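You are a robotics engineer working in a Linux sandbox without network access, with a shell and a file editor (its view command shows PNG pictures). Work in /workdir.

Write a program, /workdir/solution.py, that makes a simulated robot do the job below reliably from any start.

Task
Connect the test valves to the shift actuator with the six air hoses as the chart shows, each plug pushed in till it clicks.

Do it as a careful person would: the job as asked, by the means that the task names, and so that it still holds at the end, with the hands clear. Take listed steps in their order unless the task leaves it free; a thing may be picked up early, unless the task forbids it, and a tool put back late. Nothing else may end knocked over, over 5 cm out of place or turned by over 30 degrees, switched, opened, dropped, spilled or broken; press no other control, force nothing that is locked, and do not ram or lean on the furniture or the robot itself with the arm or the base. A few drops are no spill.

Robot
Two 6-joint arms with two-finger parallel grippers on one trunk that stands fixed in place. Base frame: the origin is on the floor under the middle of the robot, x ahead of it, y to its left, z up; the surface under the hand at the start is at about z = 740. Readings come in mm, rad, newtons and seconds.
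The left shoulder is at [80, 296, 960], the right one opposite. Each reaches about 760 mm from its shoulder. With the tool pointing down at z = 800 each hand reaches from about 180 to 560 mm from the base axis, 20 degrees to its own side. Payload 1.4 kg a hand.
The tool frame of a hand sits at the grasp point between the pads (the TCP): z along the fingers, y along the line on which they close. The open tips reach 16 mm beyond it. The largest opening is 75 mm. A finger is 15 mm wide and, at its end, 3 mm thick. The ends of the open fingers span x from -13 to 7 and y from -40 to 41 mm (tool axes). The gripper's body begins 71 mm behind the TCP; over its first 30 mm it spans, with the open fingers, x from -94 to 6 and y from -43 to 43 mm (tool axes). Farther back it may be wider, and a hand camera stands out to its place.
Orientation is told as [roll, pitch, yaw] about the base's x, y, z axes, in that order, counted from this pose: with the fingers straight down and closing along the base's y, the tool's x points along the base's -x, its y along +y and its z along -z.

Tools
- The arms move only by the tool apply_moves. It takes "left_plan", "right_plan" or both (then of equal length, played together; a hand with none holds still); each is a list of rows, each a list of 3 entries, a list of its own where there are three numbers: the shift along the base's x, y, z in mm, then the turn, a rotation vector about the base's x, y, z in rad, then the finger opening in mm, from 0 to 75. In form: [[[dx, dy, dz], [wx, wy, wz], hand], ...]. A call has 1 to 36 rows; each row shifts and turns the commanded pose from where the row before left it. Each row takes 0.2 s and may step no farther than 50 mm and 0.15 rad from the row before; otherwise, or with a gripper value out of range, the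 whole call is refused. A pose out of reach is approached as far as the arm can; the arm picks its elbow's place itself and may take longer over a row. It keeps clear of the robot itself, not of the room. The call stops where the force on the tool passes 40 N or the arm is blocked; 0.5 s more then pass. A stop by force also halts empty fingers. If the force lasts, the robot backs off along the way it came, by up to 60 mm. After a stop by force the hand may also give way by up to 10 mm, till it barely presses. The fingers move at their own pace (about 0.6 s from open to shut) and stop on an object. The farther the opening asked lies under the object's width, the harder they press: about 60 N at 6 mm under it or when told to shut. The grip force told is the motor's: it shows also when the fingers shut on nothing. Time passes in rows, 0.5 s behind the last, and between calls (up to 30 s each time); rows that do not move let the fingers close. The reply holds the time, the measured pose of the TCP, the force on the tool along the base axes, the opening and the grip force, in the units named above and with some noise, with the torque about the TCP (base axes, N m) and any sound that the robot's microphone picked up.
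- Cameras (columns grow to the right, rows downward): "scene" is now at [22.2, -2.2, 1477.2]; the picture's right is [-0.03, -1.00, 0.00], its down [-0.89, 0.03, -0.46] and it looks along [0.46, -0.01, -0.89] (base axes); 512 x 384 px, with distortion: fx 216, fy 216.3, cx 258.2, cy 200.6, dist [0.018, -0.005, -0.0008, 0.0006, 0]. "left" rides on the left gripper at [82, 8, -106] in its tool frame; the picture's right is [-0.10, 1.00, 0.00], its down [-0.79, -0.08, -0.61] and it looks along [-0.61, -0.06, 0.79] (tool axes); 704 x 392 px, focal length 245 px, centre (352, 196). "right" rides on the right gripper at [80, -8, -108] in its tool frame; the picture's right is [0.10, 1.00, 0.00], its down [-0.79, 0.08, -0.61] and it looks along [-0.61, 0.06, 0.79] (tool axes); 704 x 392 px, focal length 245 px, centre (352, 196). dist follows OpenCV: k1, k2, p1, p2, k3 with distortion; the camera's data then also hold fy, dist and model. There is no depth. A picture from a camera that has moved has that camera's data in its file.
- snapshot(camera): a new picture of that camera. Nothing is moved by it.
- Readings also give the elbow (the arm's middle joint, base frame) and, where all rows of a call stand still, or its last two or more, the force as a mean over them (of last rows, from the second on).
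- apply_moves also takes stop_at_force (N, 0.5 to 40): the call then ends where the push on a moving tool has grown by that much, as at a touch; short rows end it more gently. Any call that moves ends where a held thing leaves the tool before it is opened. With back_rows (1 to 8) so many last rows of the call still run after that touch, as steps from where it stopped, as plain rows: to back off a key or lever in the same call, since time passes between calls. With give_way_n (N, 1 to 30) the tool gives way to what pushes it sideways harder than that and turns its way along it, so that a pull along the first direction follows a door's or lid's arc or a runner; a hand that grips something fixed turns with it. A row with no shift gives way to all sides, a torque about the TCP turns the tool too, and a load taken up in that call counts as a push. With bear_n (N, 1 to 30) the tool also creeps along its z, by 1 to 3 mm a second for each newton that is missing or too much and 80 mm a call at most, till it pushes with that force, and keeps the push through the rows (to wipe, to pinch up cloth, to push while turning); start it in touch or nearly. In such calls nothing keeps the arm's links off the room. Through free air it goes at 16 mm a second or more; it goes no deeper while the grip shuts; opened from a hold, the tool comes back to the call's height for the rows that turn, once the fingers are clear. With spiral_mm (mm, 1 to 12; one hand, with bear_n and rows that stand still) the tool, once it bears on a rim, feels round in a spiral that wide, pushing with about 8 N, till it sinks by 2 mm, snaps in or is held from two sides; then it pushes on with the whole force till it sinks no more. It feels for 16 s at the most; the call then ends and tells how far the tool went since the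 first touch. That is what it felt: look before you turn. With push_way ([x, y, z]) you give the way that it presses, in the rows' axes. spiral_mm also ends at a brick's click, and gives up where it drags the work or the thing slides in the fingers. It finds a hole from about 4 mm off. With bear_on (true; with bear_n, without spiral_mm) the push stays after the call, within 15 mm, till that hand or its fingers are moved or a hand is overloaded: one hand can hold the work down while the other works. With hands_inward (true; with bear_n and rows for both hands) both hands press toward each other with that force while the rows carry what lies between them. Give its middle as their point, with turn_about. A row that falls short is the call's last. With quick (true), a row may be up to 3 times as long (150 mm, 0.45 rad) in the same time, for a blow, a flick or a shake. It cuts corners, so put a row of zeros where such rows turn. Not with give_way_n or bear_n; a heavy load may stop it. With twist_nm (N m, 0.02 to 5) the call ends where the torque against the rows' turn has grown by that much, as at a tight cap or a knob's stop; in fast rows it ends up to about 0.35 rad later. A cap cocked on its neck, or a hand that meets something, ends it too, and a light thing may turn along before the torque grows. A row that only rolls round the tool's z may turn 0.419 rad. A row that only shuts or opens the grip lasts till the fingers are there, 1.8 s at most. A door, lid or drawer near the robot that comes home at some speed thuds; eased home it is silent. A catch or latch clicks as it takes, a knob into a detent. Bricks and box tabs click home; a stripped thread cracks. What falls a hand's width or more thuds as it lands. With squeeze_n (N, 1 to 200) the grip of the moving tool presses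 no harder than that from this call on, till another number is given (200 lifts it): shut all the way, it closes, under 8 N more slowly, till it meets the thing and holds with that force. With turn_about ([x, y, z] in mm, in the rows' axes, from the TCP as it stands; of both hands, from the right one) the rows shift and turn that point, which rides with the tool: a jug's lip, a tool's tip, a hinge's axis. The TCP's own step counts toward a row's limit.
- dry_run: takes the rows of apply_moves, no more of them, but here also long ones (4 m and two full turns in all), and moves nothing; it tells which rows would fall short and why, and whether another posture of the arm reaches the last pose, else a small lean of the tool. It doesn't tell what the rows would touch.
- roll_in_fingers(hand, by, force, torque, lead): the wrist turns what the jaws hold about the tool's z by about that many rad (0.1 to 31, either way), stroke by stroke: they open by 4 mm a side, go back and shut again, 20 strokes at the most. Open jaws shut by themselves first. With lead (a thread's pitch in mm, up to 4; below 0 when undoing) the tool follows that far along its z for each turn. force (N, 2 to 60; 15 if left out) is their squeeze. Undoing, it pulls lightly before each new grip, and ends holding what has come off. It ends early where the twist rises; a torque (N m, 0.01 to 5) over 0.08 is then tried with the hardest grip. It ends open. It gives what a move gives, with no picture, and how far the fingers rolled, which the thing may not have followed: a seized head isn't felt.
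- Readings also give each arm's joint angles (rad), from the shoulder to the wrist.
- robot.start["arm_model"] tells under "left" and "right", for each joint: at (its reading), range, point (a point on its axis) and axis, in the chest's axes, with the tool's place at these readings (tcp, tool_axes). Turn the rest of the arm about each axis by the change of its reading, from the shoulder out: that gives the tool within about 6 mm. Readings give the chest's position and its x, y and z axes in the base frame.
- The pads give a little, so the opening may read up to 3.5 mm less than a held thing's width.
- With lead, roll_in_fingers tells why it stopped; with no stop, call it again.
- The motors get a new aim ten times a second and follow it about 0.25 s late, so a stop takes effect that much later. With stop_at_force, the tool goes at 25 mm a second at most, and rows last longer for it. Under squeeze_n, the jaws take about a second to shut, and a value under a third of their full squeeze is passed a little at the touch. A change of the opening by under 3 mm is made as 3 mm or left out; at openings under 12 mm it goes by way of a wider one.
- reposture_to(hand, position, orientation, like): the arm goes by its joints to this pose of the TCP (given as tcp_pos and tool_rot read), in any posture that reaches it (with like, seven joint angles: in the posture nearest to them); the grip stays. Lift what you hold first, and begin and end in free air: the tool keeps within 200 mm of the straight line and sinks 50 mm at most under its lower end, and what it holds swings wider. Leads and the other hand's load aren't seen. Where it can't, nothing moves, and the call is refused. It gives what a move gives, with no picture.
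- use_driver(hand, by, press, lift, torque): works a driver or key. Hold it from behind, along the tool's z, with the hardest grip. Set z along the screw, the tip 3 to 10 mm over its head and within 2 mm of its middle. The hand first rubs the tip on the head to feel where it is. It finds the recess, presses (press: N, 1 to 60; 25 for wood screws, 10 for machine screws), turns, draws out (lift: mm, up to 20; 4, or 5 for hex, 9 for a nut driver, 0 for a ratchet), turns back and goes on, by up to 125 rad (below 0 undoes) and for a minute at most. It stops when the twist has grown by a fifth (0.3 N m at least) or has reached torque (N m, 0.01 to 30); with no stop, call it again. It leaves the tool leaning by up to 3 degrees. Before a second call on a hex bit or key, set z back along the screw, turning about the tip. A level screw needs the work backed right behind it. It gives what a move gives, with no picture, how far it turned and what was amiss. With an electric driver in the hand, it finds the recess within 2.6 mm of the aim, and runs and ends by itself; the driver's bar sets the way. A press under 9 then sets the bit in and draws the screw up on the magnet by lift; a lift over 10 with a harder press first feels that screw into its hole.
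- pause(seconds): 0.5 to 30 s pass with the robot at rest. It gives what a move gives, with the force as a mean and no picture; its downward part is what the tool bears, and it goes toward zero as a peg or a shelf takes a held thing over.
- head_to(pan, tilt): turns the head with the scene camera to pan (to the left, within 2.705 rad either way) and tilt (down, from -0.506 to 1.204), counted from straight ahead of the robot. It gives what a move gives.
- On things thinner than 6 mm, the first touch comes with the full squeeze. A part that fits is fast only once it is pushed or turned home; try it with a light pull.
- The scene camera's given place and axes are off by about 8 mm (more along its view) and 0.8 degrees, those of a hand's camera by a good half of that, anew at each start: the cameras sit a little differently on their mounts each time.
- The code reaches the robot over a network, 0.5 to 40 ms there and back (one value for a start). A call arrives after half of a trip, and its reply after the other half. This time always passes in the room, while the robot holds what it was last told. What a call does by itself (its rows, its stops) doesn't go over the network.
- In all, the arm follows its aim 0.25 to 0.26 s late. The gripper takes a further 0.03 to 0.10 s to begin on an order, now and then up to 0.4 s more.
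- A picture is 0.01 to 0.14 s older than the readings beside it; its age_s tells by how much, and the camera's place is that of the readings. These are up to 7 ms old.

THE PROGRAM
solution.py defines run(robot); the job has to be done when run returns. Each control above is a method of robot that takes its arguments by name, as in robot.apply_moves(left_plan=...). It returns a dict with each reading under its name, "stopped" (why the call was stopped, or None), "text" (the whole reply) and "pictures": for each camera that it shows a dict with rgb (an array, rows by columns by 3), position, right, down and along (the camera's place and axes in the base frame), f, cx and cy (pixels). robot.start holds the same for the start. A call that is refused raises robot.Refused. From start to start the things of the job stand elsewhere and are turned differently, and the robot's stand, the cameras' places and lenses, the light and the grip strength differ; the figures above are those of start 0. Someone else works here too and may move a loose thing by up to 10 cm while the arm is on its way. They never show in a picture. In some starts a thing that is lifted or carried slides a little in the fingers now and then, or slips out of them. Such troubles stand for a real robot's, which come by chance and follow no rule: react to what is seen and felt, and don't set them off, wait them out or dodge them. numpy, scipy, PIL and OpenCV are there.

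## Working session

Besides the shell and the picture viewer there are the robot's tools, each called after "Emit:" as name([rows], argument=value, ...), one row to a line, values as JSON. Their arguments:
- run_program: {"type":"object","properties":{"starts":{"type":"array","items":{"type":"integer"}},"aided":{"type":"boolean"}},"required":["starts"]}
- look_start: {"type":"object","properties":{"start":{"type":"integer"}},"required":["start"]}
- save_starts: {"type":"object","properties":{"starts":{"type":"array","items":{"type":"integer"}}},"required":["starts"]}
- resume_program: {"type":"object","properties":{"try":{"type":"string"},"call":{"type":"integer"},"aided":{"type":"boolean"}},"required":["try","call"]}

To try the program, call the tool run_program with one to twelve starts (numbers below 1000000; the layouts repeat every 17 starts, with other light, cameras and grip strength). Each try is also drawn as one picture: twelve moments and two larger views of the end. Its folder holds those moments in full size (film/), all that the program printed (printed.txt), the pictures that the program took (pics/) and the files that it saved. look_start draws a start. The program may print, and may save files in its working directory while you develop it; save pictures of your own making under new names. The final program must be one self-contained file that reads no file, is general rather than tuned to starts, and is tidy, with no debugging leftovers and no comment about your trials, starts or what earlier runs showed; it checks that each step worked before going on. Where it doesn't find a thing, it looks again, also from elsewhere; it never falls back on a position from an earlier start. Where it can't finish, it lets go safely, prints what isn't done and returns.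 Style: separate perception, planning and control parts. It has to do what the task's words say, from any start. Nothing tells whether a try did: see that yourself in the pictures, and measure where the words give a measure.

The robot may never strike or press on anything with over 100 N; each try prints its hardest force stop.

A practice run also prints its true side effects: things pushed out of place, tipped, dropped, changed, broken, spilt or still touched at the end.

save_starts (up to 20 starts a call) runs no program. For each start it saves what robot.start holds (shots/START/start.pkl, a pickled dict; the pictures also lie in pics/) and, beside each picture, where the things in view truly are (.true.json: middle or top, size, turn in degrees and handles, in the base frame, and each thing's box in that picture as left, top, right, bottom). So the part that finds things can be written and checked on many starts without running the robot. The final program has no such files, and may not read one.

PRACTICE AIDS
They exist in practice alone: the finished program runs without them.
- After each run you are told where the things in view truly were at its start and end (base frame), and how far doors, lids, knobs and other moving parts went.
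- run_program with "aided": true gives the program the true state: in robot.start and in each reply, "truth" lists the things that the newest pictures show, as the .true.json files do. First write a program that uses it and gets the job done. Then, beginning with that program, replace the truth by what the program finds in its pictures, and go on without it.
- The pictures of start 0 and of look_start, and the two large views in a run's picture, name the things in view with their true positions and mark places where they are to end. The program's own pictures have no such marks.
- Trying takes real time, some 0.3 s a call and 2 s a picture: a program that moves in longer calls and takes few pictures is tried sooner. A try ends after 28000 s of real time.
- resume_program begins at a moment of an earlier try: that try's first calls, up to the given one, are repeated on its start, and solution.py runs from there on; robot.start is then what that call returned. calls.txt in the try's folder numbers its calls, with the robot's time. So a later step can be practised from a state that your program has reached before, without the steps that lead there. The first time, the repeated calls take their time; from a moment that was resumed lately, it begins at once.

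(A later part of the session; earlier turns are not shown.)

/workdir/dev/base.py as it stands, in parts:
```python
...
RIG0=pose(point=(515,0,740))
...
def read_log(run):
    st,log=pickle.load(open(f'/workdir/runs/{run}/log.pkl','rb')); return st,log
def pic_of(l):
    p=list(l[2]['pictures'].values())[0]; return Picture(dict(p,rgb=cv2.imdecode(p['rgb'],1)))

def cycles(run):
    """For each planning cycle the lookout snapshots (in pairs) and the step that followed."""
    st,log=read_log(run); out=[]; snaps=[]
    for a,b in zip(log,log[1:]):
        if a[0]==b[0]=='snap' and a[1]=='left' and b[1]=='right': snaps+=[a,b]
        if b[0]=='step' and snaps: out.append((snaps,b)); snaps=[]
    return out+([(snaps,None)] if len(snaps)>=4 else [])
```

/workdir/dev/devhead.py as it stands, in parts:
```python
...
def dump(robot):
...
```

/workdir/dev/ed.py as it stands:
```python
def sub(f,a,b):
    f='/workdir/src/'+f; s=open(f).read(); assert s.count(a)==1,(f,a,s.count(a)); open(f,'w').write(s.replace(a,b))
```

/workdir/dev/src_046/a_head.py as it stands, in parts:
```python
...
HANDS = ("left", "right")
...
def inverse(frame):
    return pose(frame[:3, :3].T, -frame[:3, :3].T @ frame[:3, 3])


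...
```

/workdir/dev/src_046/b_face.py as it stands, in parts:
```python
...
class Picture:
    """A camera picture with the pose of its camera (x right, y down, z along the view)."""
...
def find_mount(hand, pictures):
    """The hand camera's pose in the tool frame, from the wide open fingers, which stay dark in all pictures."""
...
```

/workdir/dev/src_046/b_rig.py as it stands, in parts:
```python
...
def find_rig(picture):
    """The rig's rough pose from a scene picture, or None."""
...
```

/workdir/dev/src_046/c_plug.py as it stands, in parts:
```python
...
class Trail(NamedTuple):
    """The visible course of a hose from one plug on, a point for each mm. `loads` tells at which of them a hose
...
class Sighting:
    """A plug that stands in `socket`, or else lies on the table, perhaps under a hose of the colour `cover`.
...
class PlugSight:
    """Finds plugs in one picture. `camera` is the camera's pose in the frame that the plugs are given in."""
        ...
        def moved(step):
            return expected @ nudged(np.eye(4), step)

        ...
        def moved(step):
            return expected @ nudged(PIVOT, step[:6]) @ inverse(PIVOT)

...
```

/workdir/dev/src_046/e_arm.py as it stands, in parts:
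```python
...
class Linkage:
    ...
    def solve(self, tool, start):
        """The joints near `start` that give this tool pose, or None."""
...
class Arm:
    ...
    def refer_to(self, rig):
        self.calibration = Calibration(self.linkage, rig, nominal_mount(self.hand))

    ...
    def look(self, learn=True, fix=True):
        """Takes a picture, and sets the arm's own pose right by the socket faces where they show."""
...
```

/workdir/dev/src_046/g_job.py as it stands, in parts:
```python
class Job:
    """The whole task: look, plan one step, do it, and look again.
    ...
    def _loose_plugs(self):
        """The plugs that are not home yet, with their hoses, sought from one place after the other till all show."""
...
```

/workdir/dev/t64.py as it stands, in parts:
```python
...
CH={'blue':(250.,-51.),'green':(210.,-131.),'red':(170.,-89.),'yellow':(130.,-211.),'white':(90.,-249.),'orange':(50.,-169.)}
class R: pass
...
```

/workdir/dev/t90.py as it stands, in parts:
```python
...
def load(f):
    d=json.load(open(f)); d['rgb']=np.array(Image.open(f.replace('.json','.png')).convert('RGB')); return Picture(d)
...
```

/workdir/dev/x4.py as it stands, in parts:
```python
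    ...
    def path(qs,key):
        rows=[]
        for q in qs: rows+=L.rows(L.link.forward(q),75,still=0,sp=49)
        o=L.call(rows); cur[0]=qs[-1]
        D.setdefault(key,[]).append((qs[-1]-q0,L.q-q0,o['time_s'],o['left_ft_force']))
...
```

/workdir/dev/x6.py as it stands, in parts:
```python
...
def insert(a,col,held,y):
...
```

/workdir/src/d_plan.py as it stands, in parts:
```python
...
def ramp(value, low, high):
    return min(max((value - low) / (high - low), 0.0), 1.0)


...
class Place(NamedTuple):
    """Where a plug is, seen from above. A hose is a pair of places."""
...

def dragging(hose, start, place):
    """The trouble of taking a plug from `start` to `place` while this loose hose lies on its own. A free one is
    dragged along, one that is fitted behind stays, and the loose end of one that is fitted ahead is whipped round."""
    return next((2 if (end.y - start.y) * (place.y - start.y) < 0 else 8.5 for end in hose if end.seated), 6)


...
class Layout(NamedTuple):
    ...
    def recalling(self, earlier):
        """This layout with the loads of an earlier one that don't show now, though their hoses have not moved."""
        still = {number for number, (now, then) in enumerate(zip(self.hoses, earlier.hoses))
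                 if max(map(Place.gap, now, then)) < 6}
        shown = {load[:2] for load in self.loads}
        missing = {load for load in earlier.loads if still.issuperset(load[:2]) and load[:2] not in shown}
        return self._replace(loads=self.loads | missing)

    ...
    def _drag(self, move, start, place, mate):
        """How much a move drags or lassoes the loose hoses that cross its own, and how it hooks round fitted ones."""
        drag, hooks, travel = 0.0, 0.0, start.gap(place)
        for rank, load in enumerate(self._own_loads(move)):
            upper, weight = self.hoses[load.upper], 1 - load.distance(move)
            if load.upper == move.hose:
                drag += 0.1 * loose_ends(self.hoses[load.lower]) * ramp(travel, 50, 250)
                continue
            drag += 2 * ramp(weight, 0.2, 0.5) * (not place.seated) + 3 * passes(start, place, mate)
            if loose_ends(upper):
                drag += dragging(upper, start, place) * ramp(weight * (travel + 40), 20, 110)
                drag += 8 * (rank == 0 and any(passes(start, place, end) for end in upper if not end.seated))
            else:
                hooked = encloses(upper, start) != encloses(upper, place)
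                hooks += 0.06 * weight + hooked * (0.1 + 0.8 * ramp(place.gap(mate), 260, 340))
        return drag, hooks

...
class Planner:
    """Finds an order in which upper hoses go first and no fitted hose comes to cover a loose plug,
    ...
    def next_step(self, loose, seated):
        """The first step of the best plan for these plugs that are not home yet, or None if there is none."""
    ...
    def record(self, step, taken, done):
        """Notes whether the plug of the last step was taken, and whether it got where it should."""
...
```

View /workdir/v/m2.png

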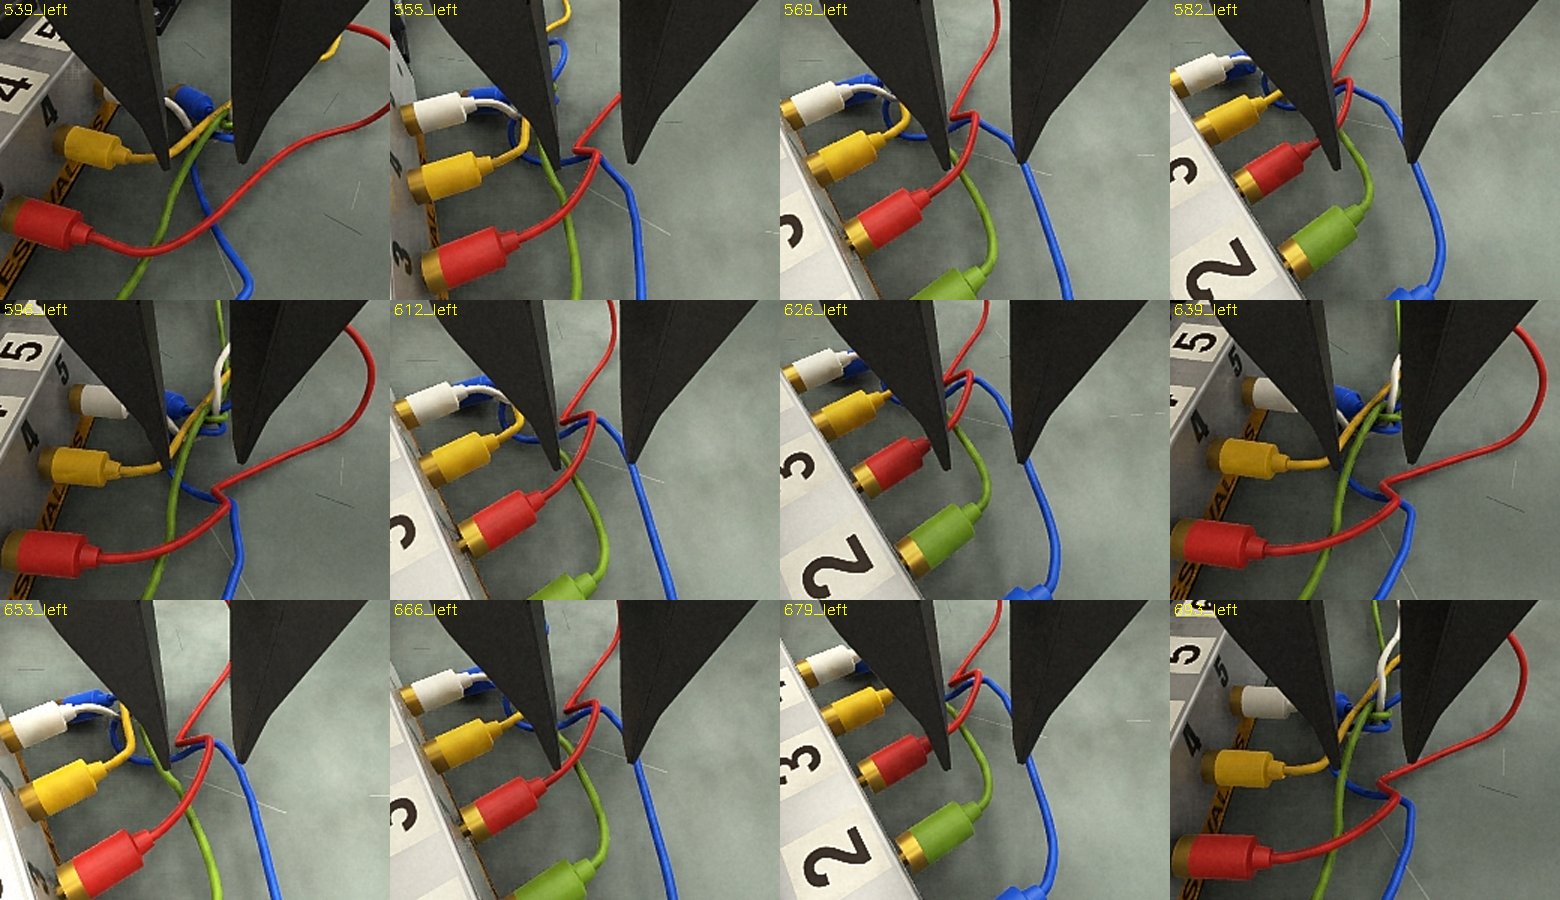

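```bash
cd /workdir && cat dev/base.py | head -40; grep -n "#dev" src/d_plan.py; sed -n 1,40p dev/devhead.py
```

```text
import pickle,json,time,glob,sys,os
for _f in sorted(glob.glob('/workdir/src/*.py')): exec(open(_f).read())
exec(open('/workdir/dev/devhead.py').read())
RIG0=pose(point=(515,0,740))
def load(f):
    j=json.load(open(f[:-4]+'.json')); j['rgb']=cv2.imread(f)[...,::-1]; return Picture(j)
def draw(pic,px,col=(255,0,255),r=30,s=6,c=None,im=None):
    c=np.round(px.mean(0) if c is None else c).astype(int)
    if im is None: im=cv2.resize(cv2.getRectSubPix(pic.rgb[...,::-1].copy(),(2*r+1,2*r+1),(float(c[0]),float(c[1]))),None,fx=s,fy=s,interpolation=cv2.INTER_CUBIC)
    for p in px: cv2.circle(im,tuple(int(v) for v in np.round((p-c+r+.5)*s-.5)),1,col,-1)
    return im
def tile(ims,cols,out,flip=True):
    ims=[i[::-1,::-1] if flip else i for i in ims]
    while len(ims)%cols: ims.append(ims[0]*0)
    cv2.imwrite(out,np.vstack([np.hstack(ims[i:i+cols]) for i in range(0,len(ims),cols)]))

def read_log(run):
    st,log=pickle.load(open(f'/workdir/runs/{run}/log.pkl','rb')); return st,log
def pic_of(l):
    p=list(l[2]['pictures'].values())[0]; return Picture(dict(p,rgb=cv2.imdecode(p['rgb'],1)))

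def cycles(run):
    """For each planning cycle the lookout snapshots (in pairs) and the step that followed."""
    st,log=read_log(run); out=[]; snaps=[]
    for a,b in zip(log,log[1:]):
        if a[0]==b[0]=='snap' and a[1]=='left' and b[1]=='right': snaps+=[a,b]
        if b[0]=='step' and snaps: out.append((snaps,b)); snaps=[]
    return out+([(snaps,None)] if len(snaps)>=4 else [])
457:                note("stuck", sighting.colour, start, "boxed" * boxed, len(self.pulls))  #dev
504:        note("plan", float(_), " ".join(f"{list(self.chart)[n][0].upper()}{'lr'[e]}{'' if p.seated else '~' if p.x > -100 else '_'}{p.y:.0f}" for n, e, p in self.plan), "|", " ".join(f"{list(self.chart)[l][0]}<{list(self.chart)[u][0]}{s:.1f}/{t:.1f}" for l, u, s, t in sorted(layout.loads)))  #dev
import pickle as _pickle, time as _time
np.set_printoptions(suppress=True, linewidth=220, precision=1)
LOG = []
NOTES = []
DEG = np.array([1, 1, 1, 57.3, 57.3, 57.3])
def note(*a):
    t = next((l[4]["time_s"] for l in reversed(LOG) if l[0] == "go"), 0)
    NOTES.append("%6.1f " % t + " ".join("%.2f" % x if isinstance(x, float) else str(x) for x in a))
def dump(robot):
    open("notes.txt", "w").write("\n".join(NOTES) + "\n")
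    import dataclasses
    out = []
    for l in LOG:
        l = [dataclasses.asdict(x) if dataclasses.is_dataclass(x) else x for x in l]
        if l[0] == "snap":
            l[2] = dict(l[2], pictures={k: dict(p, rgb=cv2.imencode(".png", np.ascontiguousarray(p["rgb"]))[1]) for k, p in l[2]["pictures"].items()})
        out.append(l)
    _pickle.dump((robot.start, out), open("log.pkl", "wb"))
def extra(text):
    return [l for l in text.split("\n") if not l.startswith(("left", "right", "chest", "head", "time", "stops so"))]
def true_plugs(truth,col): return [pose(turn([0,0,np.radians(t['yaw']+90)])@turn([0,np.radians(90-t['tilt']),0]),np.array(t['centre'])-[515,0,740])@pose(point=(-10,0,0)) for t in truth or () if t['name']==col+' hose plug']
```

Emit:
save_starts(starts=[865])

```text
shots/865: start.pkl, pics/000_scene.true.json, pics/000_right.true.json, pics/000_left.true.json
```

```bash
cd /workdir && cat > dev/t91.py <<'EOF'
# caches the sightings of the first planning cycles of layout-15 runs
exec(open('/workdir/dev/t64.py').read().split("if __name__")[0])
OUT={}
def final_cycles(run,count):
    st=pickle.load(open(f'/workdir/shots/{run.split("start")[1]}/start.pkl','rb'))
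    class Fake:
        start=st
        def snapshot(self,camera): return {'pictures':{camera:self.data}}
    r=Fake(); j=Job(r); j.chart=CH; rig=find_rig(Picture(st['pictures']['scene']))
    mounts={}
    for n,h in j.hands.items():
        mounts[n]=inverse(h.aim)@Picture(st['pictures'][n]).camera; h.refer_to(rig)
    fs=sorted(glob.glob(f'runs/{run}/pics/*_left.json')+glob.glob(f'runs/{run}/pics/*_right.json'), key=lambda f:int(os.path.basename(f).split('_')[0]))[2:]
    num=lambda f:int(os.path.basename(f).split('_')[0])
    out=[];pics={n:[] for n in HANDS};seq=[];mounted=set()
    for f in fs:
        n='left' if 'left' in f else 'right'; h=j.hands[n]
        d=json.load(open(f)); d['rgb']=cv2.imread(f[:-5]+'.png')[...,::-1]; r.data=d
        p=Picture(d); q=h.linkage.solve(p.camera@inverse(mounts[n]),h.joints)
        if q is None: q=h.linkage.solve(p.camera@inverse(mounts[n]),h.linkage.rest)
        h.joints=q; pics[n].append(p)
        if n not in mounted and len(h.calibration.views)>=3 and p.camera[2,3]>1080:
            m=find_mount(n,pics[n]); mounted.add(n)
            if m is not None: h.calibration.rough_mount=m
        s=h.look(); seq.append((num(f),n,s,p.camera[:3,3]))
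        if len(seq)>=4 and [x[1] for x in seq[-4:]]==['left','right']*2 and all(x[3][2]>1080 for x in seq[-4:]) and seq[-1][0]==seq[-2][0]+1 and seq[-3][0]==seq[-4][0]+1 and seq[-2][3][0]>205 and seq[-4][3][0]<205:
            out.append([x[2] for x in seq[-4:]])
            if len(out)==count: break
    return st,j,out
if __name__=='__main__':
    st,j,cs=final_cycles('049_start865',3)
    for n,(c,seat) in enumerate(zip(cs,[(),(90.,),(90.,-131.)])):
        j.seated=set(seat); pairs=iter([c[:2],c[2:]]+[[]]*5); j._sights=lambda l: next(pairs)
        OUT['049_start865',n]=(j._loose_plugs(),set(j.seated))
    for run in '034_start49 034_start100 035_start134 035_start168 037_start389 037_start406 038_start423 038_start440 038_start457 039_start491 039_start508 039_start525 045_start695 045_start712'.split():
        st,log=read_log(run); del log; C=cycles(run); r=R(); r.start=st; j=Job(r); j.chart=CH
        for n,(snaps,l) in enumerate(C[:3]):
            pairs=iter([[PlugSight(pic_of(x),x[6]) for x in snaps[i:i+2]] for i in range(0,len(snaps),2)]+[[]]*5); j._sights=lambda lookout: next(pairs)
            OUT[run,n]=(j._loose_plugs(),set(j.seated)); j.seated.add(l[4])
    pickle.dump({k:([dict(vars(s),trail=tuple(s.trail)) for s in L],seat) for k,(L,seat) in OUT.items()},open('dev/l15.pkl','wb'))
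EOF
ls shots/865; time python dev/t91.py
```

```text
pics
start.pklTraceback (most recent call last):
  File "/workdir/dev/t91.py", line 31, in <module>
    st,j,cs=final_cycles('049_start865',3)
            ~~~~~~~~~~~~^^^^^^^^^^^^^^^^^^
  File "/workdir/dev/t91.py", line 12, in final_cycles
    mounts[n]=inverse(h.aim)@Picture(st['pictures'][n]).camera; h.refer_to(rig)
                                                                ~~~~~~~~~~^^^^^
  File "<string>", line 117, in refer_to
  File "<string>", line 63, in __init__
  File "<string>", line 67, in _use
  File "<string>", line 74, in nudged
TypeError: 'NoneType' object is not subscriptable

real	0m1.817s
user	0m1.895s
sys	0m0.146s
```

```bash
cd /workdir && sed -i "s/rig=find_rig(Picture(st\['pictures'\]\['scene'\]))/rig=RIG0/" dev/t91.py && time python dev/t91.py && cat > dev/t92.py <<'EOF'
exec(open('/workdir/dev/t64.py').read().split("if __name__")[0])
D=pickle.load(open('dev/l15.pkl','rb'))
st=pickle.load(open('shots/865/start.pkl','rb')); r=R(); r.start=st; j=Job(r); j.chart=CH
for h in j.hands.values(): h.refer_to(RIG0)
def L_of(k): return [Sighting(**dict(s,trail=Trail(*s['trail']))) for s in D[k][0]]
runs=[k[0] for k in D if k[1]==0]
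if __name__=='__main__':
  reach=None
  for run in (sys.argv[1:] or runs):
    P=Planner(CH,j.hands); P.reach=reach=reach or P.reach
    for n in range(3):
        NOTES.clear(); s=P.next_step(L_of((run,n)),D[run,n][1]); a,b=NOTES[-1][12:].split('|')
        print(run[-3:],n,a[:58].ljust(58),'|',b[:120])
        if n<2:
            new=(D[run,n+1][1]-D[run,n][1]).pop(); P.move=next((m for m in P.plan if m.place.seated and m.place.y==new),None); s.socket=new; P.record(s,True,True)
EOF
time python dev/t92.py
```

```text
865 0 35.74 Wl90 Bl250 Wr-249 Br-51 Gr-131 Gl210 Rr170 Yl130 Yr- |  b<w0.2/0.3 b<w0.8/0.8 g<b0.2/0.7 g<w0.4/0.6 y<g0.5/0.7 w<b0.5/0.4 w<g0.7/0.3
865 1 34.58 Gr-131 Bl250 Wr-249 Br-51 Gl210 Rr170 Yl130 Yr-211 R |  b<g0.5/0.4 b<w0.2/0.4 b<w0.8/0.8 g<b0.2/0.7 g<w0.4/0.6 y<g0.5/0.7 w<b0.4/0.3 w<g0.7/0.3
865 2 39.69 Bl250 Wr-249 Br-51 Gl210 Rr170 Yl130 Yr-211 Rl-89 Ol |  b<g0.5/0.4 b<w0.2/0.3 b<w0.8/0.8 g<b0.2/0.7 g<w0.3/0.6 y<g0.4/0.5 w<b0.4/0.3 w<g0.7/0.3
t49 0 35.74 Wl90 Bl250 Wr-249 Br-51 Gr-131 Gl210 Rr170 Yl130 Yr- |  b<w0.2/0.3 b<w0.8/0.8 g<b0.2/0.7 g<w0.4/0.6 y<g0.5/0.7 w<b0.5/0.4 w<g0.7/0.3
t49 1 32.55 Bl250 Wr-249 Br-51 Gr-131 Gl210 Yl130 Rr170 Yr-211 O |  b<w0.2/0.4 b<w0.8/0.8 g<b0.2/0.7 g<w0.3/0.6 y<g0.5/0.7 w<b0.4/0.3 w<g0.7/0.3
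t49 2 28.83 Wr-249 Br-51 Gr-131 Gl210 Rr170 Yl130 Yr-211 Rl-89 O |  b<w0.2/0.4 b<w0.8/0.8 g<b0.2/0.7 g<w0.4/0.6 y<g0.2/1.0 w<b0.5/0.3 w<g0.7/0.3
100 0 29.54 Yr-211 Yl_0 Wl90 Wr-249 Bl250 Br-51 Yl130 Gr-131 Gl2 |  b<w0.2/0.3 b<w0.8/0.8 g<b0.2/0.7 g<y0.7/0.5 g<w0.4/0.6 w<g0.6/0.3
100 1 32.48 Bl250 Yr-211 Yl_0 Wr-249 Br-51 Yl130 Gr-131 Gl210 Rr |  b<w0.2/0.4 b<w0.8/0.8 g<b0.2/0.7 g<y0.7/0.5 g<w0.3/0.6 w<b0.4/0.3 w<g0.7/0.3
100 2 26.48 Wr-249 Br-51 Gr-131 Gl210 Rr170 Yl130 Yr-211 Rl-89 O |  b<w0.2/0.4 b<w0.8/0.8 g<b0.2/0.7 g<w0.3/0.6 y<g0.2/1.0 w<g0.7/0.3
134 0 35.65 Wl90 Bl250 Wr-249 Br-51 Gr-131 Gl210 Rr170 Yl130 Yr- |  b<w0.2/0.3 b<w0.8/0.8 g<b0.2/0.7 g<w0.4/0.6 w<b0.5/0.4 w<g0.7/0.3
134 1 32.44 Bl250 Wr-249 Br-51 Gr-131 Gl210 Rr170 Yl130 Yr-211 O |  b<w0.2/0.4 b<w0.8/0.8 g<b0.2/0.7 g<w0.4/0.6 w<b0.4/0.3 w<g0.7/0.3
134 2 28.78 Wr-249 Br-51 Gr-131 Gl210 Rr170 Yl130 Yr-211 Rl-89 O |  b<w0.2/0.4 b<w0.8/0.8 g<b0.2/0.7 g<w0.3/0.6 y<g0.2/1.0 w<b0.5/0.3 w<g0.7/0.3
168 0 35.70 Wl90 Bl250 Wr-249 Br-51 Gr-131 Gl210 Rr170 Yl130 Yr- |  b<w0.2/0.3 b<w0.8/0.8 g<b0.2/0.7 g<w0.4/0.6 y<g0.5/0.7 w<b0.5/0.4 w<g0.7/0.3
168 1 32.52 Bl250 Wr-249 Br-51 Gr-131 Gl210 Rr170 Yl130 Yr-211 R |  b<w0.2/0.3 b<w0.8/0.8 g<b0.2/0.7 g<w0.3/0.6 y<g0.5/0.7 w<b0.4/0.3 w<g0.7/0.3
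168 2 19.24 Gr-131 Wr-249 Br-51 Gl210 Rr170 Yl130 Yr-211 Rl-89 O |  b<w0.2/0.4 b<w0.8/0.8 g<b0.2/0.7 g<w0.3/0.6 y<g0.2/1.0
389 0 35.58 Wl90 Bl250 Wr-249 Br-51 Gr-131 Gl210 Rr170 Yl130 Yr- |  b<w0.2/0.3 b<w0.8/0.8 g<b0.2/0.7 g<w0.4/0.6 y<g0.5/0.7 w<b0.5/0.4 w<g0.6/0.3
389 1 34.35 Bl250 Wr-249 Br-51 Gr-131 Gl210 Rr170 Yl130 Yr-211 O |  b<w0.2/0.4 b<w0.5/0.5 b<w0.8/0.8 g<b0.2/0.7 g<w0.4/0.6 y<g0.5/0.7 w<b0.4/0.3 w<g0.7/0.3
389 2 26.65 Wr-249 Br-51 Gr-131 Gl210 Rr170 Yr-211 Yl130 Rl-89 O |  b<w0.2/0.4 b<w0.8/0.8 g<b0.2/0.7 g<w0.3/0.6 y<g0.2/1.0 w<g0.7/0.3
406 0 35.66 Wl90 Bl250 Wr-249 Br-51 Gr-131 Gl210 Rr170 Yl130 Yr- |  b<w0.2/0.3 b<w0.8/0.8 g<b0.2/0.7 g<w0.4/0.6 y<g0.5/0.7 w<b0.5/0.4 w<g0.7/0.3
406 1 32.60 Bl250 Wr-249 Br-51 Gr-131 Gl210 Rr170 Yr-211 Yl130 O |  b<w0.2/0.4 b<w0.8/0.8 g<b0.2/0.7 g<w0.4/0.6 y<g0.5/0.7 w<b0.4/0.3 w<g0.7/0.3
406 2 26.48 Wr-249 Br-51 Gr-131 Gl210 Rr170 Yr-211 Yl130 Rl-89 O |  b<w0.2/0.4 b<w0.8/0.8 g<b0.2/0.7 g<w0.3/0.6 y<g0.2/1.0 w<g0.7/0.3
423 0 35.74 Wl90 Bl250 Wr-249 Br-51 Gr-131 Gl210 Rr170 Yl130 Yr- |  b<w0.2/0.3 b<w0.8/0.8 g<b0.2/0.7 g<w0.4/0.6 y<g0.5/0.7 w<b0.5/0.4 w<g0.6/0.3
423 1 32.69 Bl250 Wr-249 Br-51 Gr-131 Gl210 Rr170 Yl130 Yr-211 R |  b<w0.2/0.4 b<w0.8/0.8 g<b0.2/0.7 g<w0.4/0.6 y<g0.5/0.7 w<b0.4/0.3 w<g0.7/0.3
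423 2 29.15 Wr-249 Gr-131 Br-51 Gl210 Rr170 Yl130 Yr-211 Rl-89 O |  b<g0.5/0.4 b<w0.2/0.4 b<w0.8/0.8 g<b0.2/0.7 g<w0.3/0.6 y<g0.2/1.0 w<b0.5/0.3 w<g0.7/0.3
440 0 35.46 Wl90 Bl250 Wr-249 Br-51 Gr-131 Gl210 Yl130 Yr-211 Ol |  b<w0.2/0.3 b<w0.8/0.8 g<b0.2/0.7 g<w0.4/0.6 w<b0.5/0.4 w<g0.7/0.3
440 1 32.39 Bl250 Wr-249 Br-51 Gr-131 Gl210 Rr170 Yl130 Yr-211 R |  b<w0.2/0.3 b<w0.8/0.8 g<b0.2/0.7 g<w0.4/0.6 w<b0.4/0.3 w<g0.7/0.3
440 2 26.70 Wr-249 Br-51 Gr-131 Gl210 Rr170 Yl130 Yr-211 Rl-89 O |  b<w0.2/0.4 b<w0.8/0.8 g<b0.2/0.7 g<w0.3/0.6 y<g0.2/1.0 w<g0.7/0.3
457 0 35.44 Wl90 Bl250 Wr-249 Br-51 Gr-131 Gl210 Rr170 Yl130 Yr- |  b<w0.2/0.3 b<w0.8/0.8 g<b0.2/0.7 g<w0.4/0.6 w<b0.5/0.4 w<g0.7/0.3
457 1 32.31 Bl250 Wr-249 Br-51 Gr-131 Gl210 Rr170 Yl130 Yr-211 R |  b<w0.2/0.4 b<w0.8/0.8 g<b0.2/0.7 g<w0.4/0.6 w<b0.4/0.3 w<g0.7/0.3
457 2 26.76 Wr-249 Br-51 Gr-131 Gl210 Rr170 Yl130 Yr-211 Rl-89 O |  b<w0.2/0.4 b<w0.8/0.8 g<b0.2/0.7 g<w0.3/0.6 y<g0.2/1.0 w<g0.7/0.3
491 0 35.60 Wl90 Bl250 Wr-249 Br-51 Gr-131 Gl210 Rr170 Yl130 Yr- |  b<w0.2/0.3 b<w0.8/0.8 g<b0.2/0.7 g<w0.4/0.6 w<b0.5/0.4 w<g0.7/0.3
491 1 32.40 Bl250 Wr-249 Br-51 Gr-131 Gl210 Rr170 Yl130 Yr-211 R |  b<w0.2/0.3 b<w0.8/0.8 g<b0.2/0.7 g<w0.3/0.6 y<g0.5/0.7 w<b0.5/0.3 w<g0.7/0.3
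491 2 28.79 Wr-249 Gr-131 Br-51 Gl210 Rr170 Yl130 Yr-211 Rl-89 O |  b<g0.5/0.4 b<w0.2/0.4 b<w0.8/0.8 g<b0.2/0.7 g<w0.4/0.6 y<g0.2/1.0 w<b0.5/0.3 w<g0.7/0.3
508 0 35.58 Wl90 Bl250 Wr-249 Br-51 Gr-131 Gl210 Rr170 Yl130 Yr- |  b<w0.2/0.3 b<w0.8/0.8 g<b0.2/0.7 g<w0.4/0.6 w<b0.5/0.4 w<g0.7/0.3
508 1 32.52 Bl250 Wr-249 Br-51 Gr-131 Gl210 Yl130 Rr170 Yr-211 R |  b<w0.2/0.4 b<w0.8/0.8 g<b0.2/0.7 g<w0.4/0.6 y<g0.5/0.7 w<b0.5/0.3 w<g0.7/0.3
508 2 28.25 Wr-249 Br-51 Gr-131 Gl210 Rr170 Yl130 Yr-211 Rl-89 O |  b<w0.2/0.4 b<w0.8/0.8 g<b0.2/0.7 g<w0.3/0.6 y<g0.2/1.0 w<b0.5/0.3 w<g0.7/0.3
525 0 35.52 Wl90 Bl250 Wr-249 Br-51 Gr-131 Gl210 Rr170 Yl130 Yr- |  b<w0.2/0.3 b<w0.8/0.8 g<b0.2/0.7 g<w0.4/0.6 y<g0.5/0.7 w<b0.5/0.4 w<g0.7/0.3
525 1 32.33 Bl250 Wr-249 Br-51 Gr-131 Gl210 Rr170 Yl130 Yr-211 O |  b<w0.2/0.4 b<w0.8/0.8 g<b0.2/0.7 g<w0.4/0.6 y<g0.5/0.7 w<b0.4/0.3 w<g0.7/0.3
525 2 28.79 Wr-249 Br-51 Gr-131 Gl210 Rr170 Yl130 Yr-211 Rl-89 O |  b<w0.2/0.4 b<w0.8/0.8 g<b0.2/0.7 g<w0.3/0.6 y<g0.2/1.0 w<b0.5/0.3 w<g0.7/0.3
695 0 35.61 Yr-211 Wl90 Bl250 Yl_0 Wr-249 Br-51 Yl130 Gr-131 Gl2 |  b<w0.2/0.3 b<w0.8/0.8 g<b0.2/0.7 g<w0.4/0.6 w<b0.5/0.4 w<g0.7/0.3
695 1 32.55 Bl250 Yr-211 Yl130 Br-51 Ol-169 Or50 Wr-249 Gr-131 G |  b<w0.2/0.4 b<w0.8/0.8 g<b0.2/0.7 g<w0.4/0.6 w<b0.4/0.3 w<g0.7/0.3
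695 2 26.57 Wr-249 Br-51 Gr-131 Gl210 Rr170 Yl130 Yr-211 Rl-89 O |  b<w0.2/0.4 b<w0.8/0.8 g<b0.2/0.7 g<w0.3/0.6 y<g0.2/1.0 w<g0.7/0.3
712 0 35.67 Wl90 Bl250 Wr-249 Br-51 Gr-131 Gl210 Rr170 Yr-211 Yl |  b<w0.2/0.3 b<w0.8/0.8 g<b0.2/0.7 g<w0.4/0.6 w<b0.5/0.4 w<g0.6/0.3
712 1 32.48 Bl250 Yr-211 Yl130 Br-51 Ol-169 Or50 Wr-249 Gr-131 G |  b<w0.2/0.4 b<w0.8/0.8 g<b0.2/0.7 g<w0.4/0.6 w<b0.4/0.3 w<g0.7/0.3
712 2 28.41 Wr-249 Br-51 Gr-131 Gl210 Rr170 Yl130 Yr-211 Rl-89 O |  b<w0.2/0.4 b<w0.8/0.8 g<b0.2/0.7 g<w0.3/0.6 y<g0.2/1.0 w<b0.5/0.3 w<g0.7/0.3
real	5m11.223s
user	5m11.252s
sys	0m2.880s

real	2m55.336s
user	2m55.050s
sys	0m0.444s
```

```bash
cd /workdir && cp -r src dev/src_049 && cat > dev/t93.py <<'EOF'
# caches the first planning cycles of the latest dev run of every other layout
exec(open('/workdir/dev/t64.py').read().split("if __name__")[0])
latest={}
for d in sorted(glob.glob('runs/0[34]*_start*')):
    if os.path.exists(d+'/log.pkl') and not d.startswith(('runs/041','runs/042','runs/047','runs/048')): latest[int(d.split('start')[1])%17]=os.path.basename(d)
part=int(sys.argv[1]); OUT={}
for lay,run in sorted(latest.items())[part::2]:
    if lay==15: continue
    st,log=read_log(run); del log; C=cycles(run); r=R(); r.start=st; j=Job(r); j.chart=CH
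    snaps=C[0][0]
    pairs=iter([[PlugSight(pic_of(x),x[6]) for x in snaps[i:i+2]] for i in range(0,len(snaps),2)]+[[]]*5); j._sights=lambda lookout: next(pairs)
    OUT[lay]=[dict(vars(s),trail=tuple(s.trail)) for s in j._loose_plugs()]; print(lay,run,len(OUT[lay]),end='; ')
pickle.dump(OUT,open(f'dev/all0_{part}.pkl','wb'))
EOF
export OMP_NUM_THREADS=1; (python dev/t93.py 0 & python dev/t93.py 1; wait); echo; cat > dev/t94.py <<'EOF'
exec(open('/workdir/dev/t92.py').read().split("if __name__=='__main__':\n  reach")[0])
A={**pickle.load(open('dev/all0_0.pkl','rb')),**pickle.load(open('dev/all0_1.pkl','rb'))}
K=float(sys.argv[1])
def dragging(hose,start,place): return next((2 if (end.y-start.y)*(place.y-start.y)<0 else K for end in hose if end.seated),6)
reach=None
for lay in sorted(A):
    P=Planner(CH,j.hands); P.reach=reach=reach or P.reach
    NOTES.clear(); P.next_step([Sighting(**dict(s,trail=Trail(*s['trail']))) for s in A[lay]],set()); print(lay,NOTES[-1][12:].split('|')[0])
EOF
(python dev/t94.py 8.5 > /tmp/a.txt & python dev/t94.py 14 > /tmp/b.txt; wait); paste -d'\n' /tmp/a.txt /tmp/b.txt
```

```text
1 037_start341 12; 3 039_start377 12; 5 045_start702 12; 7 038_start364 12; 9 037_start349 12; 11 045_start691 12; 13 045_start693 12; 0 037_start340 12; 2 045_start733 12; 4 037_start344 12; 6 038_start363 12; 8 039_start382 12; 10 044_start690 12; 12 036_start352 12; 14 039_start388 12; 16 038_start373 12; 
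0 11.46 Bl250 Wl90 Gr-131 Yr-211 Wr-249 Gl210 Br-51 Rr170 Rl-89 Yl130 Ol-169 Or50 
0 11.46 Bl250 Wl90 Gr-131 Yr-211 Wr-249 Gl210 Br-51 Rr170 Rl-89 Yl130 Ol-169 Or50 
1 11.14 Yr-211 Yl130 Gr-131 Wr90 Wl-249 Bl250 Br-51 Ol-169 Gl210 Rr170 Rl-89 Or50 
1 11.14 Yr-211 Yl130 Gr-131 Wr90 Wl-249 Bl250 Br-51 Ol-169 Gl210 Rr170 Rl-89 Or50 
2 18.80 Bl250 Wl90 Gl210 Yr-211 Gr-131 Yl130 Ol-169 Or50 Wr-249 Br-51 Rr170 Rl-89 
2 18.80 Bl250 Wl90 Gl210 Yr-211 Gr-131 Yl130 Ol-169 Or50 Wr-249 Br-51 Rr170 Rl-89 
3 10.41 Bl250 Br~270 Gr-131 Wr-249 Wl90 Gl210 Yr-211 Yl~-10 Yl130 Br-51 Rr170 Ol-169 Rl-89 Or50 
3 10.41 Bl250 Br~270 Gr-131 Wr-249 Wl90 Gl210 Yr-211 Yl~-10 Yl130 Br-51 Rr170 Ol-169 Rl-89 Or50 
4 14.12 Gr-131 Yr-211 Wr-249 Bl250 Wl_0 Br-51 Wl90 Gl210 Yl130 Rr170 Rl-89 Ol-169 Or50 
4 14.12 Gr-131 Yr-211 Wr-249 Bl250 Wl_0 Br-51 Wl90 Gl210 Yl130 Rr170 Rl-89 Ol-169 Or50 
5 15.02 Gr-131 Gl210 Yr-211 Wr_-120 Bl250 Br-51 Rr170 Wl90 Yl130 Wr-249 Ol-169 Rl-89 Or50 
5 15.02 Gr-131 Gl210 Yr-211 Wr_-120 Bl250 Br-51 Rr170 Wl90 Yl130 Wr-249 Ol-169 Rl-89 Or50 
6 13.28 Bl250 Wl90 Yr-211 Yl130 Gr-131 Ol-169 Or50 Wr-249 Gl210 Br-51 Rr170 Rl-89 
6 13.28 Bl250 Wl90 Yr-211 Yl130 Gr-131 Ol-169 Or50 Wr-249 Gl210 Br-51 Rr170 Rl-89 
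7 15.31 Bl250 Yr-211 Wl_240 Gl210 Yl_0 Gr-131 Wl90 Wr-249 Br-51 Rr170 Yl130 Rl-89 Ol-169 Or50 
7 16.42 Bl250 Gl210 Yr-211 Wl90 Wr_-120 Br-51 Yl130 Gr-131 Rr170 Wr-249 Ol-169 Or50 Rl-89 
8 7.31 Br250 Gr~30 Yr-211 Yl_0 Gr-131 Wr90 Wl-249 Gl210 Bl-51 Rr170 Yl130 Ol-169 Rl-89 Or50 
8 8.43 Br250 Gr~-10 Yr-211 Wr~170 Yl130 Wr90 Gr-131 Wl-249 Ol-169 Gl210 Bl-51 Or50 Rr170 Rl-89 
9 10.48 Rr170 Wl90 Wr-249 Gr-131 Rl-89 Bl250 Gl210 Br-51 Yr-211 Yl130 Ol-169 Or50 
9 10.48 Rr170 Wl90 Wr-249 Gr-131 Rl-89 Bl250 Gl210 Br-51 Yr-211 Yl130 Ol-169 Or50 
10 19.55 Gl_120 Wl90 Bl250 Wr-249 Yl130 Yr-211 Br-51 Gr-131 Gl210 Ol50 Rr170 Rl-89 Or-169 
10 19.98 Bl250 Wl~210 Yr-211 Yl130 Gr-131 Wl90 Wr-249 Br-51 Gl210 Rr170 Rl-89 Ol50 Or-169 
11 20.53 Bl250 Wl90 Yr-211 Yl130 Wr-249 Ol-169 Br-51 Gr-131 Gl210 Rr-89 Rl170 Or50 
11 20.53 Bl250 Wl90 Yr-211 Yl130 Wr-249 Ol-169 Br-51 Gr-131 Gl210 Rr-89 Rl170 Or50 
12 6.01 Bl250 Gr-131 Wl90 Wr-249 Br-51 Gl210 Yr-211 Yl130 Rr170 Rl-89 Ol-169 Or50 
12 6.01 Bl250 Gr-131 Wl90 Wr-249 Br-51 Gl210 Yr-211 Yl130 Rr170 Rl-89 Ol-169 Or50 
13 21.06 Bl250 Br-51 Yr-211 Yl~-190 Gr-131 Gl210 Wl90 Yl130 Wr-249 Rr170 Ol-169 Rl-89 Or50 
13 21.06 Bl250 Br-51 Yr-211 Yl~-190 Gr-131 Gl210 Wl90 Yl130 Wr-249 Ol-169 Rr170 Rl-89 Or50 
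14 10.72 Bl250 Wl90 Gr-131 Wr-249 Gl210 Yl130 Yr-211 Br-51 Rr170 Rl-89 Ol-169 Or50 
14 10.72 Bl250 Wl90 Gr-131 Wr-249 Gl210 Yl130 Yr-211 Br-51 Rr170 Rl-89 Ol-169 Or50 
16 10.30 Bl250 Yr-211 Wl90 Yl130 Wr-249 Gr-131 Br-51 Gl210 Rr170 Rl-89 Ol-169 Or50 
16 10.30 Bl250 Yr-211 Wl90 Yl130 Wr-249 Gr-131 Br-51 Gl210 Rr170 Rl-89 Ol-169 Or50 
```

```bash
cd /workdir && cat > /tmp/e.py <<'EOF'
import sys; sys.path.insert(0,'/workdir/dev')
from ed import sub
sub('d_plan.py','''def dragging(hose, start, place):
    """The trouble of taking a plug from `start` to `place` while this loose hose lies on its own. A free one is
    dragged along, one that is fitted behind stays, and the loose end of one that is fitted ahead is whipped round."""
    return next((2 if (end.y - start.y) * (place.y - start.y) < 0 else 8.5 for end in hose if end.seated), 6)
''','''def dragging(hose, start, place, clasped):
    """The trouble of taking a plug from `start` to `place` while this loose hose lies on its own. A free one is
    dragged along, one that is fitted behind stays, and the loose end of one that is fitted ahead is whipped round,
    which ties a knot if the two hoses are `clasped`, each lying on the other."""
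    ahead = 15 if clasped else 8.5
    return next((2 if (end.y - start.y) * (place.y - start.y) < 0 else ahead for end in hose if end.seated), 6)
''')
sub('d_plan.py','''                drag += dragging(upper, start, place) * ramp(weight * (travel + 40), 20, 110)
''','''                clasped = any(other[:2] == (load.upper, load.lower) for other in self.loads)
                drag += dragging(upper, start, place, clasped) * ramp(weight * (travel + 40), 20, 110)
''')
sub('d_plan.py','''though their hoses have not moved."""''','''though their hoses have hardly moved."""''')
sub('d_plan.py','max(map(Place.gap, now, then)) < 6}','max(map(Place.gap, now, then)) < 35}')
EOF
python /tmp/e.py; export OMP_NUM_THREADS=1
(python dev/t92.py 049_start865 034_start49 034_start100 035_start134 035_start168 037_start389 037_start406 > /tmp/a.txt & python dev/t92.py 038_start423 038_start440 038_start457 039_start491 039_start508 039_start525 045_start695 045_start712 > /tmp/b.txt; wait); cat /tmp/a.txt /tmp/b.txt | cut -c1-150
```

```text
865 0 35.74 Wl90 Bl250 Wr-249 Br-51 Gr-131 Gl210 Rr170 Yl130 Yr- |  b<w0.2/0.3 b<w0.8/0.8 g<b0.2/0.7 g<w0.4/0.6 y<g0.5/0.7 w<b0.5/0.4 w<g0.7/0.3
865 1 35.69 Wr-249 Gr-131 Bl250 Br-51 Gl210 Rr170 Yl130 Yr-211 O |  b<g0.5/0.4 b<w0.2/0.4 b<w0.8/0.8 g<b0.2/0.7 g<w0.4/0.6 y<g0.5/0.7 w<b0.4/0.3 w<g0.
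865 2 51.00 Yr-211 Wr-249 Yl130 Gl210 Bl250 Br-51 Rr170 Rl-89 Ol |  b<g0.5/0.4 b<w0.2/0.3 b<w0.8/0.8 g<b0.2/0.7 g<w0.3/0.6 y<g0.4/0.5 w<b0.4/0.3 w<g0.
t49 0 35.74 Wl90 Bl250 Wr-249 Br-51 Gr-131 Gl210 Rr170 Yl130 Yr- |  b<w0.2/0.3 b<w0.8/0.8 g<b0.2/0.7 g<w0.4/0.6 y<g0.5/0.7 w<b0.5/0.4 w<g0.7/0.3
t49 1 32.55 Bl250 Wr-249 Br-51 Gr-131 Gl210 Yl130 Rr170 Yr-211 O |  b<w0.2/0.4 b<w0.8/0.8 g<b0.2/0.7 g<w0.3/0.6 y<g0.5/0.7 w<b0.4/0.3 w<g0.7/0.3
t49 2 28.83 Wr-249 Br-51 Gr-131 Gl210 Rr170 Yl130 Yr-211 Rl-89 O |  b<w0.2/0.4 b<w0.8/0.8 g<b0.2/0.7 g<w0.4/0.6 y<g0.2/1.0 w<b0.5/0.3 w<g0.7/0.3
100 0 26.85 Yr-211 Wl~230 Yl130 Gr-131 Wl90 Bl250 Gl210 Ol-169 O |  b<w0.2/0.3 b<w0.8/0.8 g<b0.2/0.7 g<y0.7/0.5 g<w0.4/0.6 w<g0.6/0.3
100 1 33.01 Bl250 Yr-211 Yl130 Br-51 Wr-249 Gr-131 Gl210 Rr170 R |  b<w0.2/0.4 b<w0.8/0.8 g<b0.2/0.7 g<y0.7/0.5 g<w0.3/0.6 w<b0.4/0.3 w<g0.7/0.3
100 2 33.00 Wr-249 Yl130 Yr-211 Br-51 Gr-131 Gl210 Rr170 Ol-169  |  b<w0.2/0.4 b<w0.8/0.8 g<b0.2/0.7 g<y0.7/0.5 g<w0.3/0.6 y<g0.2/1.0 w<g0.7/0.3
134 0 35.65 Wl90 Bl250 Wr-249 Br-51 Gr-131 Gl210 Rr170 Yl130 Yr- |  b<w0.2/0.3 b<w0.8/0.8 g<b0.2/0.7 g<w0.4/0.6 w<b0.5/0.4 w<g0.7/0.3
134 1 32.44 Bl250 Wr-249 Br-51 Gr-131 Gl210 Yl130 Rr170 Yr-211 R |  b<w0.2/0.4 b<w0.8/0.8 g<b0.2/0.7 g<w0.4/0.6 w<b0.4/0.3 w<g0.7/0.3
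134 2 28.78 Wr-249 Br-51 Gr-131 Gl210 Rr170 Yl130 Yr-211 Rl-89 O |  b<w0.2/0.4 b<w0.8/0.8 g<b0.2/0.7 g<w0.3/0.6 y<g0.2/1.0 w<b0.5/0.3 w<g0.7/0.3
168 0 35.70 Wl90 Bl250 Wr-249 Br-51 Gr-131 Gl210 Rr170 Yl130 Yr- |  b<w0.2/0.3 b<w0.8/0.8 g<b0.2/0.7 g<w0.4/0.6 y<g0.5/0.7 w<b0.5/0.4 w<g0.7/0.3
168 1 32.52 Bl250 Wr-249 Br-51 Gr-131 Gl210 Rr170 Yl130 Yr-211 R |  b<w0.2/0.3 b<w0.8/0.8 g<b0.2/0.7 g<w0.3/0.6 y<g0.5/0.7 w<b0.4/0.3 w<g0.7/0.3
168 2 26.37 Wr-249 Br-51 Gr-131 Gl210 Rr170 Yl130 Yr-211 Rl-89 O |  b<w0.2/0.4 b<w0.8/0.8 g<b0.2/0.7 g<w0.3/0.6 y<g0.2/1.0 w<g0.7/0.3
389 0 35.58 Wl90 Bl250 Wr-249 Br-51 Gr-131 Gl210 Rr170 Yl130 Yr- |  b<w0.2/0.3 b<w0.8/0.8 g<b0.2/0.7 g<w0.4/0.6 y<g0.5/0.7 w<b0.5/0.4 w<g0.6/0.3
389 1 34.35 Bl250 Wr-249 Br-51 Gr-131 Gl210 Rr170 Yl130 Yr-211 O |  b<w0.2/0.4 b<w0.5/0.5 b<w0.8/0.8 g<b0.2/0.7 g<w0.4/0.6 y<g0.5/0.7 w<b0.4/0.3 w<g0.
389 2 26.65 Wr-249 Br-51 Gr-131 Gl210 Rr170 Yr-211 Yl130 Rl-89 O |  b<w0.2/0.4 b<w0.8/0.8 g<b0.2/0.7 g<w0.3/0.6 y<g0.2/1.0 w<g0.7/0.3
406 0 35.66 Wl90 Bl250 Wr-249 Br-51 Gr-131 Gl210 Rr170 Yl130 Yr- |  b<w0.2/0.3 b<w0.8/0.8 g<b0.2/0.7 g<w0.4/0.6 y<g0.5/0.7 w<b0.5/0.4 w<g0.7/0.3
406 1 32.60 Bl250 Wr-249 Br-51 Gr-131 Gl210 Rr170 Yr-211 Yl130 O |  b<w0.2/0.4 b<w0.8/0.8 g<b0.2/0.7 g<w0.4/0.6 y<g0.5/0.7 w<b0.4/0.3 w<g0.7/0.3
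406 2 26.48 Wr-249 Br-51 Gr-131 Gl210 Rr170 Yr-211 Yl130 Rl-89 O |  b<w0.2/0.4 b<w0.8/0.8 g<b0.2/0.7 g<w0.3/0.6 y<g0.2/1.0 w<g0.7/0.3
423 0 35.74 Wl90 Bl250 Wr-249 Br-51 Gr-131 Gl210 Rr170 Yl130 Yr- |  b<w0.2/0.3 b<w0.8/0.8 g<b0.2/0.7 g<w0.4/0.6 y<g0.5/0.7 w<b0.5/0.4 w<g0.6/0.3
423 1 32.69 Bl250 Wr-249 Br-51 Gr-131 Gl210 Rr170 Yl130 Yr-211 R |  b<w0.2/0.4 b<w0.8/0.8 g<b0.2/0.7 g<w0.4/0.6 y<g0.5/0.7 w<b0.4/0.3 w<g0.7/0.3
423 2 29.15 Wr-249 Gr-131 Br-51 Gl210 Rr170 Yl130 Yr-211 Rl-89 O |  b<g0.5/0.4 b<w0.2/0.4 b<w0.8/0.8 g<b0.2/0.7 g<w0.3/0.6 y<g0.2/1.0 w<b0.5/0.3 w<g0.
440 0 35.46 Wl90 Bl250 Wr-249 Br-51 Gr-131 Gl210 Yl130 Yr-211 Ol |  b<w0.2/0.3 b<w0.8/0.8 g<b0.2/0.7 g<w0.4/0.6 w<b0.5/0.4 w<g0.7/0.3
440 1 32.39 Bl250 Wr-249 Br-51 Gr-131 Gl210 Rr170 Yl130 Yr-211 R |  b<w0.2/0.3 b<w0.8/0.8 g<b0.2/0.7 g<w0.4/0.6 w<b0.4/0.3 w<g0.7/0.3
440 2 26.70 Wr-249 Br-51 Gr-131 Gl210 Rr170 Yl130 Yr-211 Rl-89 O |  b<w0.2/0.4 b<w0.8/0.8 g<b0.2/0.7 g<w0.3/0.6 y<g0.2/1.0 w<g0.7/0.3
457 0 35.44 Wl90 Bl250 Wr-249 Br-51 Gr-131 Gl210 Rr170 Yl130 Yr- |  b<w0.2/0.3 b<w0.8/0.8 g<b0.2/0.7 g<w0.4/0.6 w<b0.5/0.4 w<g0.7/0.3
457 1 32.31 Bl250 Wr-249 Br-51 Gr-131 Gl210 Rr170 Yl130 Yr-211 R |  b<w0.2/0.4 b<w0.8/0.8 g<b0.2/0.7 g<w0.4/0.6 w<b0.4/0.3 w<g0.7/0.3
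457 2 26.76 Wr-249 Br-51 Gr-131 Gl210 Rr170 Yl130 Yr-211 Rl-89 O |  b<w0.2/0.4 b<w0.8/0.8 g<b0.2/0.7 g<w0.3/0.6 y<g0.2/1.0 w<g0.7/0.3
491 0 35.60 Wl90 Bl250 Wr-249 Br-51 Gr-131 Gl210 Rr170 Yl130 Yr- |  b<w0.2/0.3 b<w0.8/0.8 g<b0.2/0.7 g<w0.4/0.6 w<b0.5/0.4 w<g0.7/0.3
491 1 32.40 Bl250 Wr-249 Br-51 Gr-131 Gl210 Rr170 Yl130 Yr-211 R |  b<w0.2/0.3 b<w0.8/0.8 g<b0.2/0.7 g<w0.3/0.6 y<g0.5/0.7 w<b0.5/0.3 w<g0.7/0.3
491 2 28.79 Wr-249 Gr-131 Br-51 Gl210 Rr170 Yl130 Yr-211 Rl-89 O |  b<g0.5/0.4 b<w0.2/0.4 b<w0.8/0.8 g<b0.2/0.7 g<w0.4/0.6 y<g0.2/1.0 w<b0.5/0.3 w<g0.
508 0 35.58 Wl90 Bl250 Wr-249 Br-51 Gr-131 Gl210 Rr170 Yl130 Yr- |  b<w0.2/0.3 b<w0.8/0.8 g<b0.2/0.7 g<w0.4/0.6 w<b0.5/0.4 w<g0.7/0.3
508 1 32.52 Bl250 Wr-249 Br-51 Gr-131 Gl210 Yl130 Rr170 Yr-211 R |  b<w0.2/0.4 b<w0.8/0.8 g<b0.2/0.7 g<w0.4/0.6 y<g0.5/0.7 w<b0.5/0.3 w<g0.7/0.3
508 2 28.25 Wr-249 Br-51 Gr-131 Gl210 Rr170 Yl130 Yr-211 Rl-89 O |  b<w0.2/0.4 b<w0.8/0.8 g<b0.2/0.7 g<w0.3/0.6 y<g0.2/1.0 w<b0.5/0.3 w<g0.7/0.3
525 0 35.52 Wl90 Bl250 Wr-249 Br-51 Gr-131 Gl210 Rr170 Yl130 Yr- |  b<w0.2/0.3 b<w0.8/0.8 g<b0.2/0.7 g<w0.4/0.6 y<g0.5/0.7 w<b0.5/0.4 w<g0.7/0.3
525 1 32.33 Bl250 Wr-249 Br-51 Gr-131 Gl210 Rr170 Yl130 Yr-211 O |  b<w0.2/0.4 b<w0.8/0.8 g<b0.2/0.7 g<w0.4/0.6 y<g0.5/0.7 w<b0.4/0.3 w<g0.7/0.3
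525 2 28.79 Wr-249 Br-51 Gr-131 Gl210 Rr170 Yl130 Yr-211 Rl-89 O |  b<w0.2/0.4 b<w0.8/0.8 g<b0.2/0.7 g<w0.3/0.6 y<g0.2/1.0 w<b0.5/0.3 w<g0.7/0.3
695 0 35.62 Wl90 Bl250 Wr-249 Br-51 Gr-131 Gl210 Rr170 Yl130 Yr- |  b<w0.2/0.3 b<w0.8/0.8 g<b0.2/0.7 g<w0.4/0.6 w<b0.5/0.4 w<g0.7/0.3
695 1 32.52 Bl250 Wr-249 Br-51 Gr-131 Gl210 Rr170 Yl130 Yr-211 R |  b<w0.2/0.4 b<w0.8/0.8 g<b0.2/0.7 g<w0.4/0.6 w<b0.4/0.3 w<g0.7/0.3
695 2 26.57 Wr-249 Br-51 Gr-131 Gl210 Rr170 Yl130 Yr-211 Rl-89 O |  b<w0.2/0.4 b<w0.8/0.8 g<b0.2/0.7 g<w0.3/0.6 y<g0.2/1.0 w<g0.7/0.3
712 0 35.65 Yr-211 Wl90 Bl250 Yl_0 Wr-249 Br-51 Yl130 Gr-131 Gl2 |  b<w0.2/0.3 b<w0.8/0.8 g<b0.2/0.7 g<w0.4/0.6 w<b0.5/0.4 w<g0.6/0.3
712 1 32.48 Bl250 Yr-211 Yl130 Br-51 Ol-169 Or50 Wr-249 Gr-131 G |  b<w0.2/0.4 b<w0.8/0.8 g<b0.2/0.7 g<w0.4/0.6 w<b0.4/0.3 w<g0.7/0.3
712 2 28.41 Wr-249 Br-51 Gr-131 Gl210 Rr170 Yl130 Yr-211 Rl-89 O |  b<w0.2/0.4 b<w0.8/0.8 g<b0.2/0.7 g<w0.3/0.6 y<g0.2/1.0 w<b0.5/0.3 w<g0.7/0.3
```

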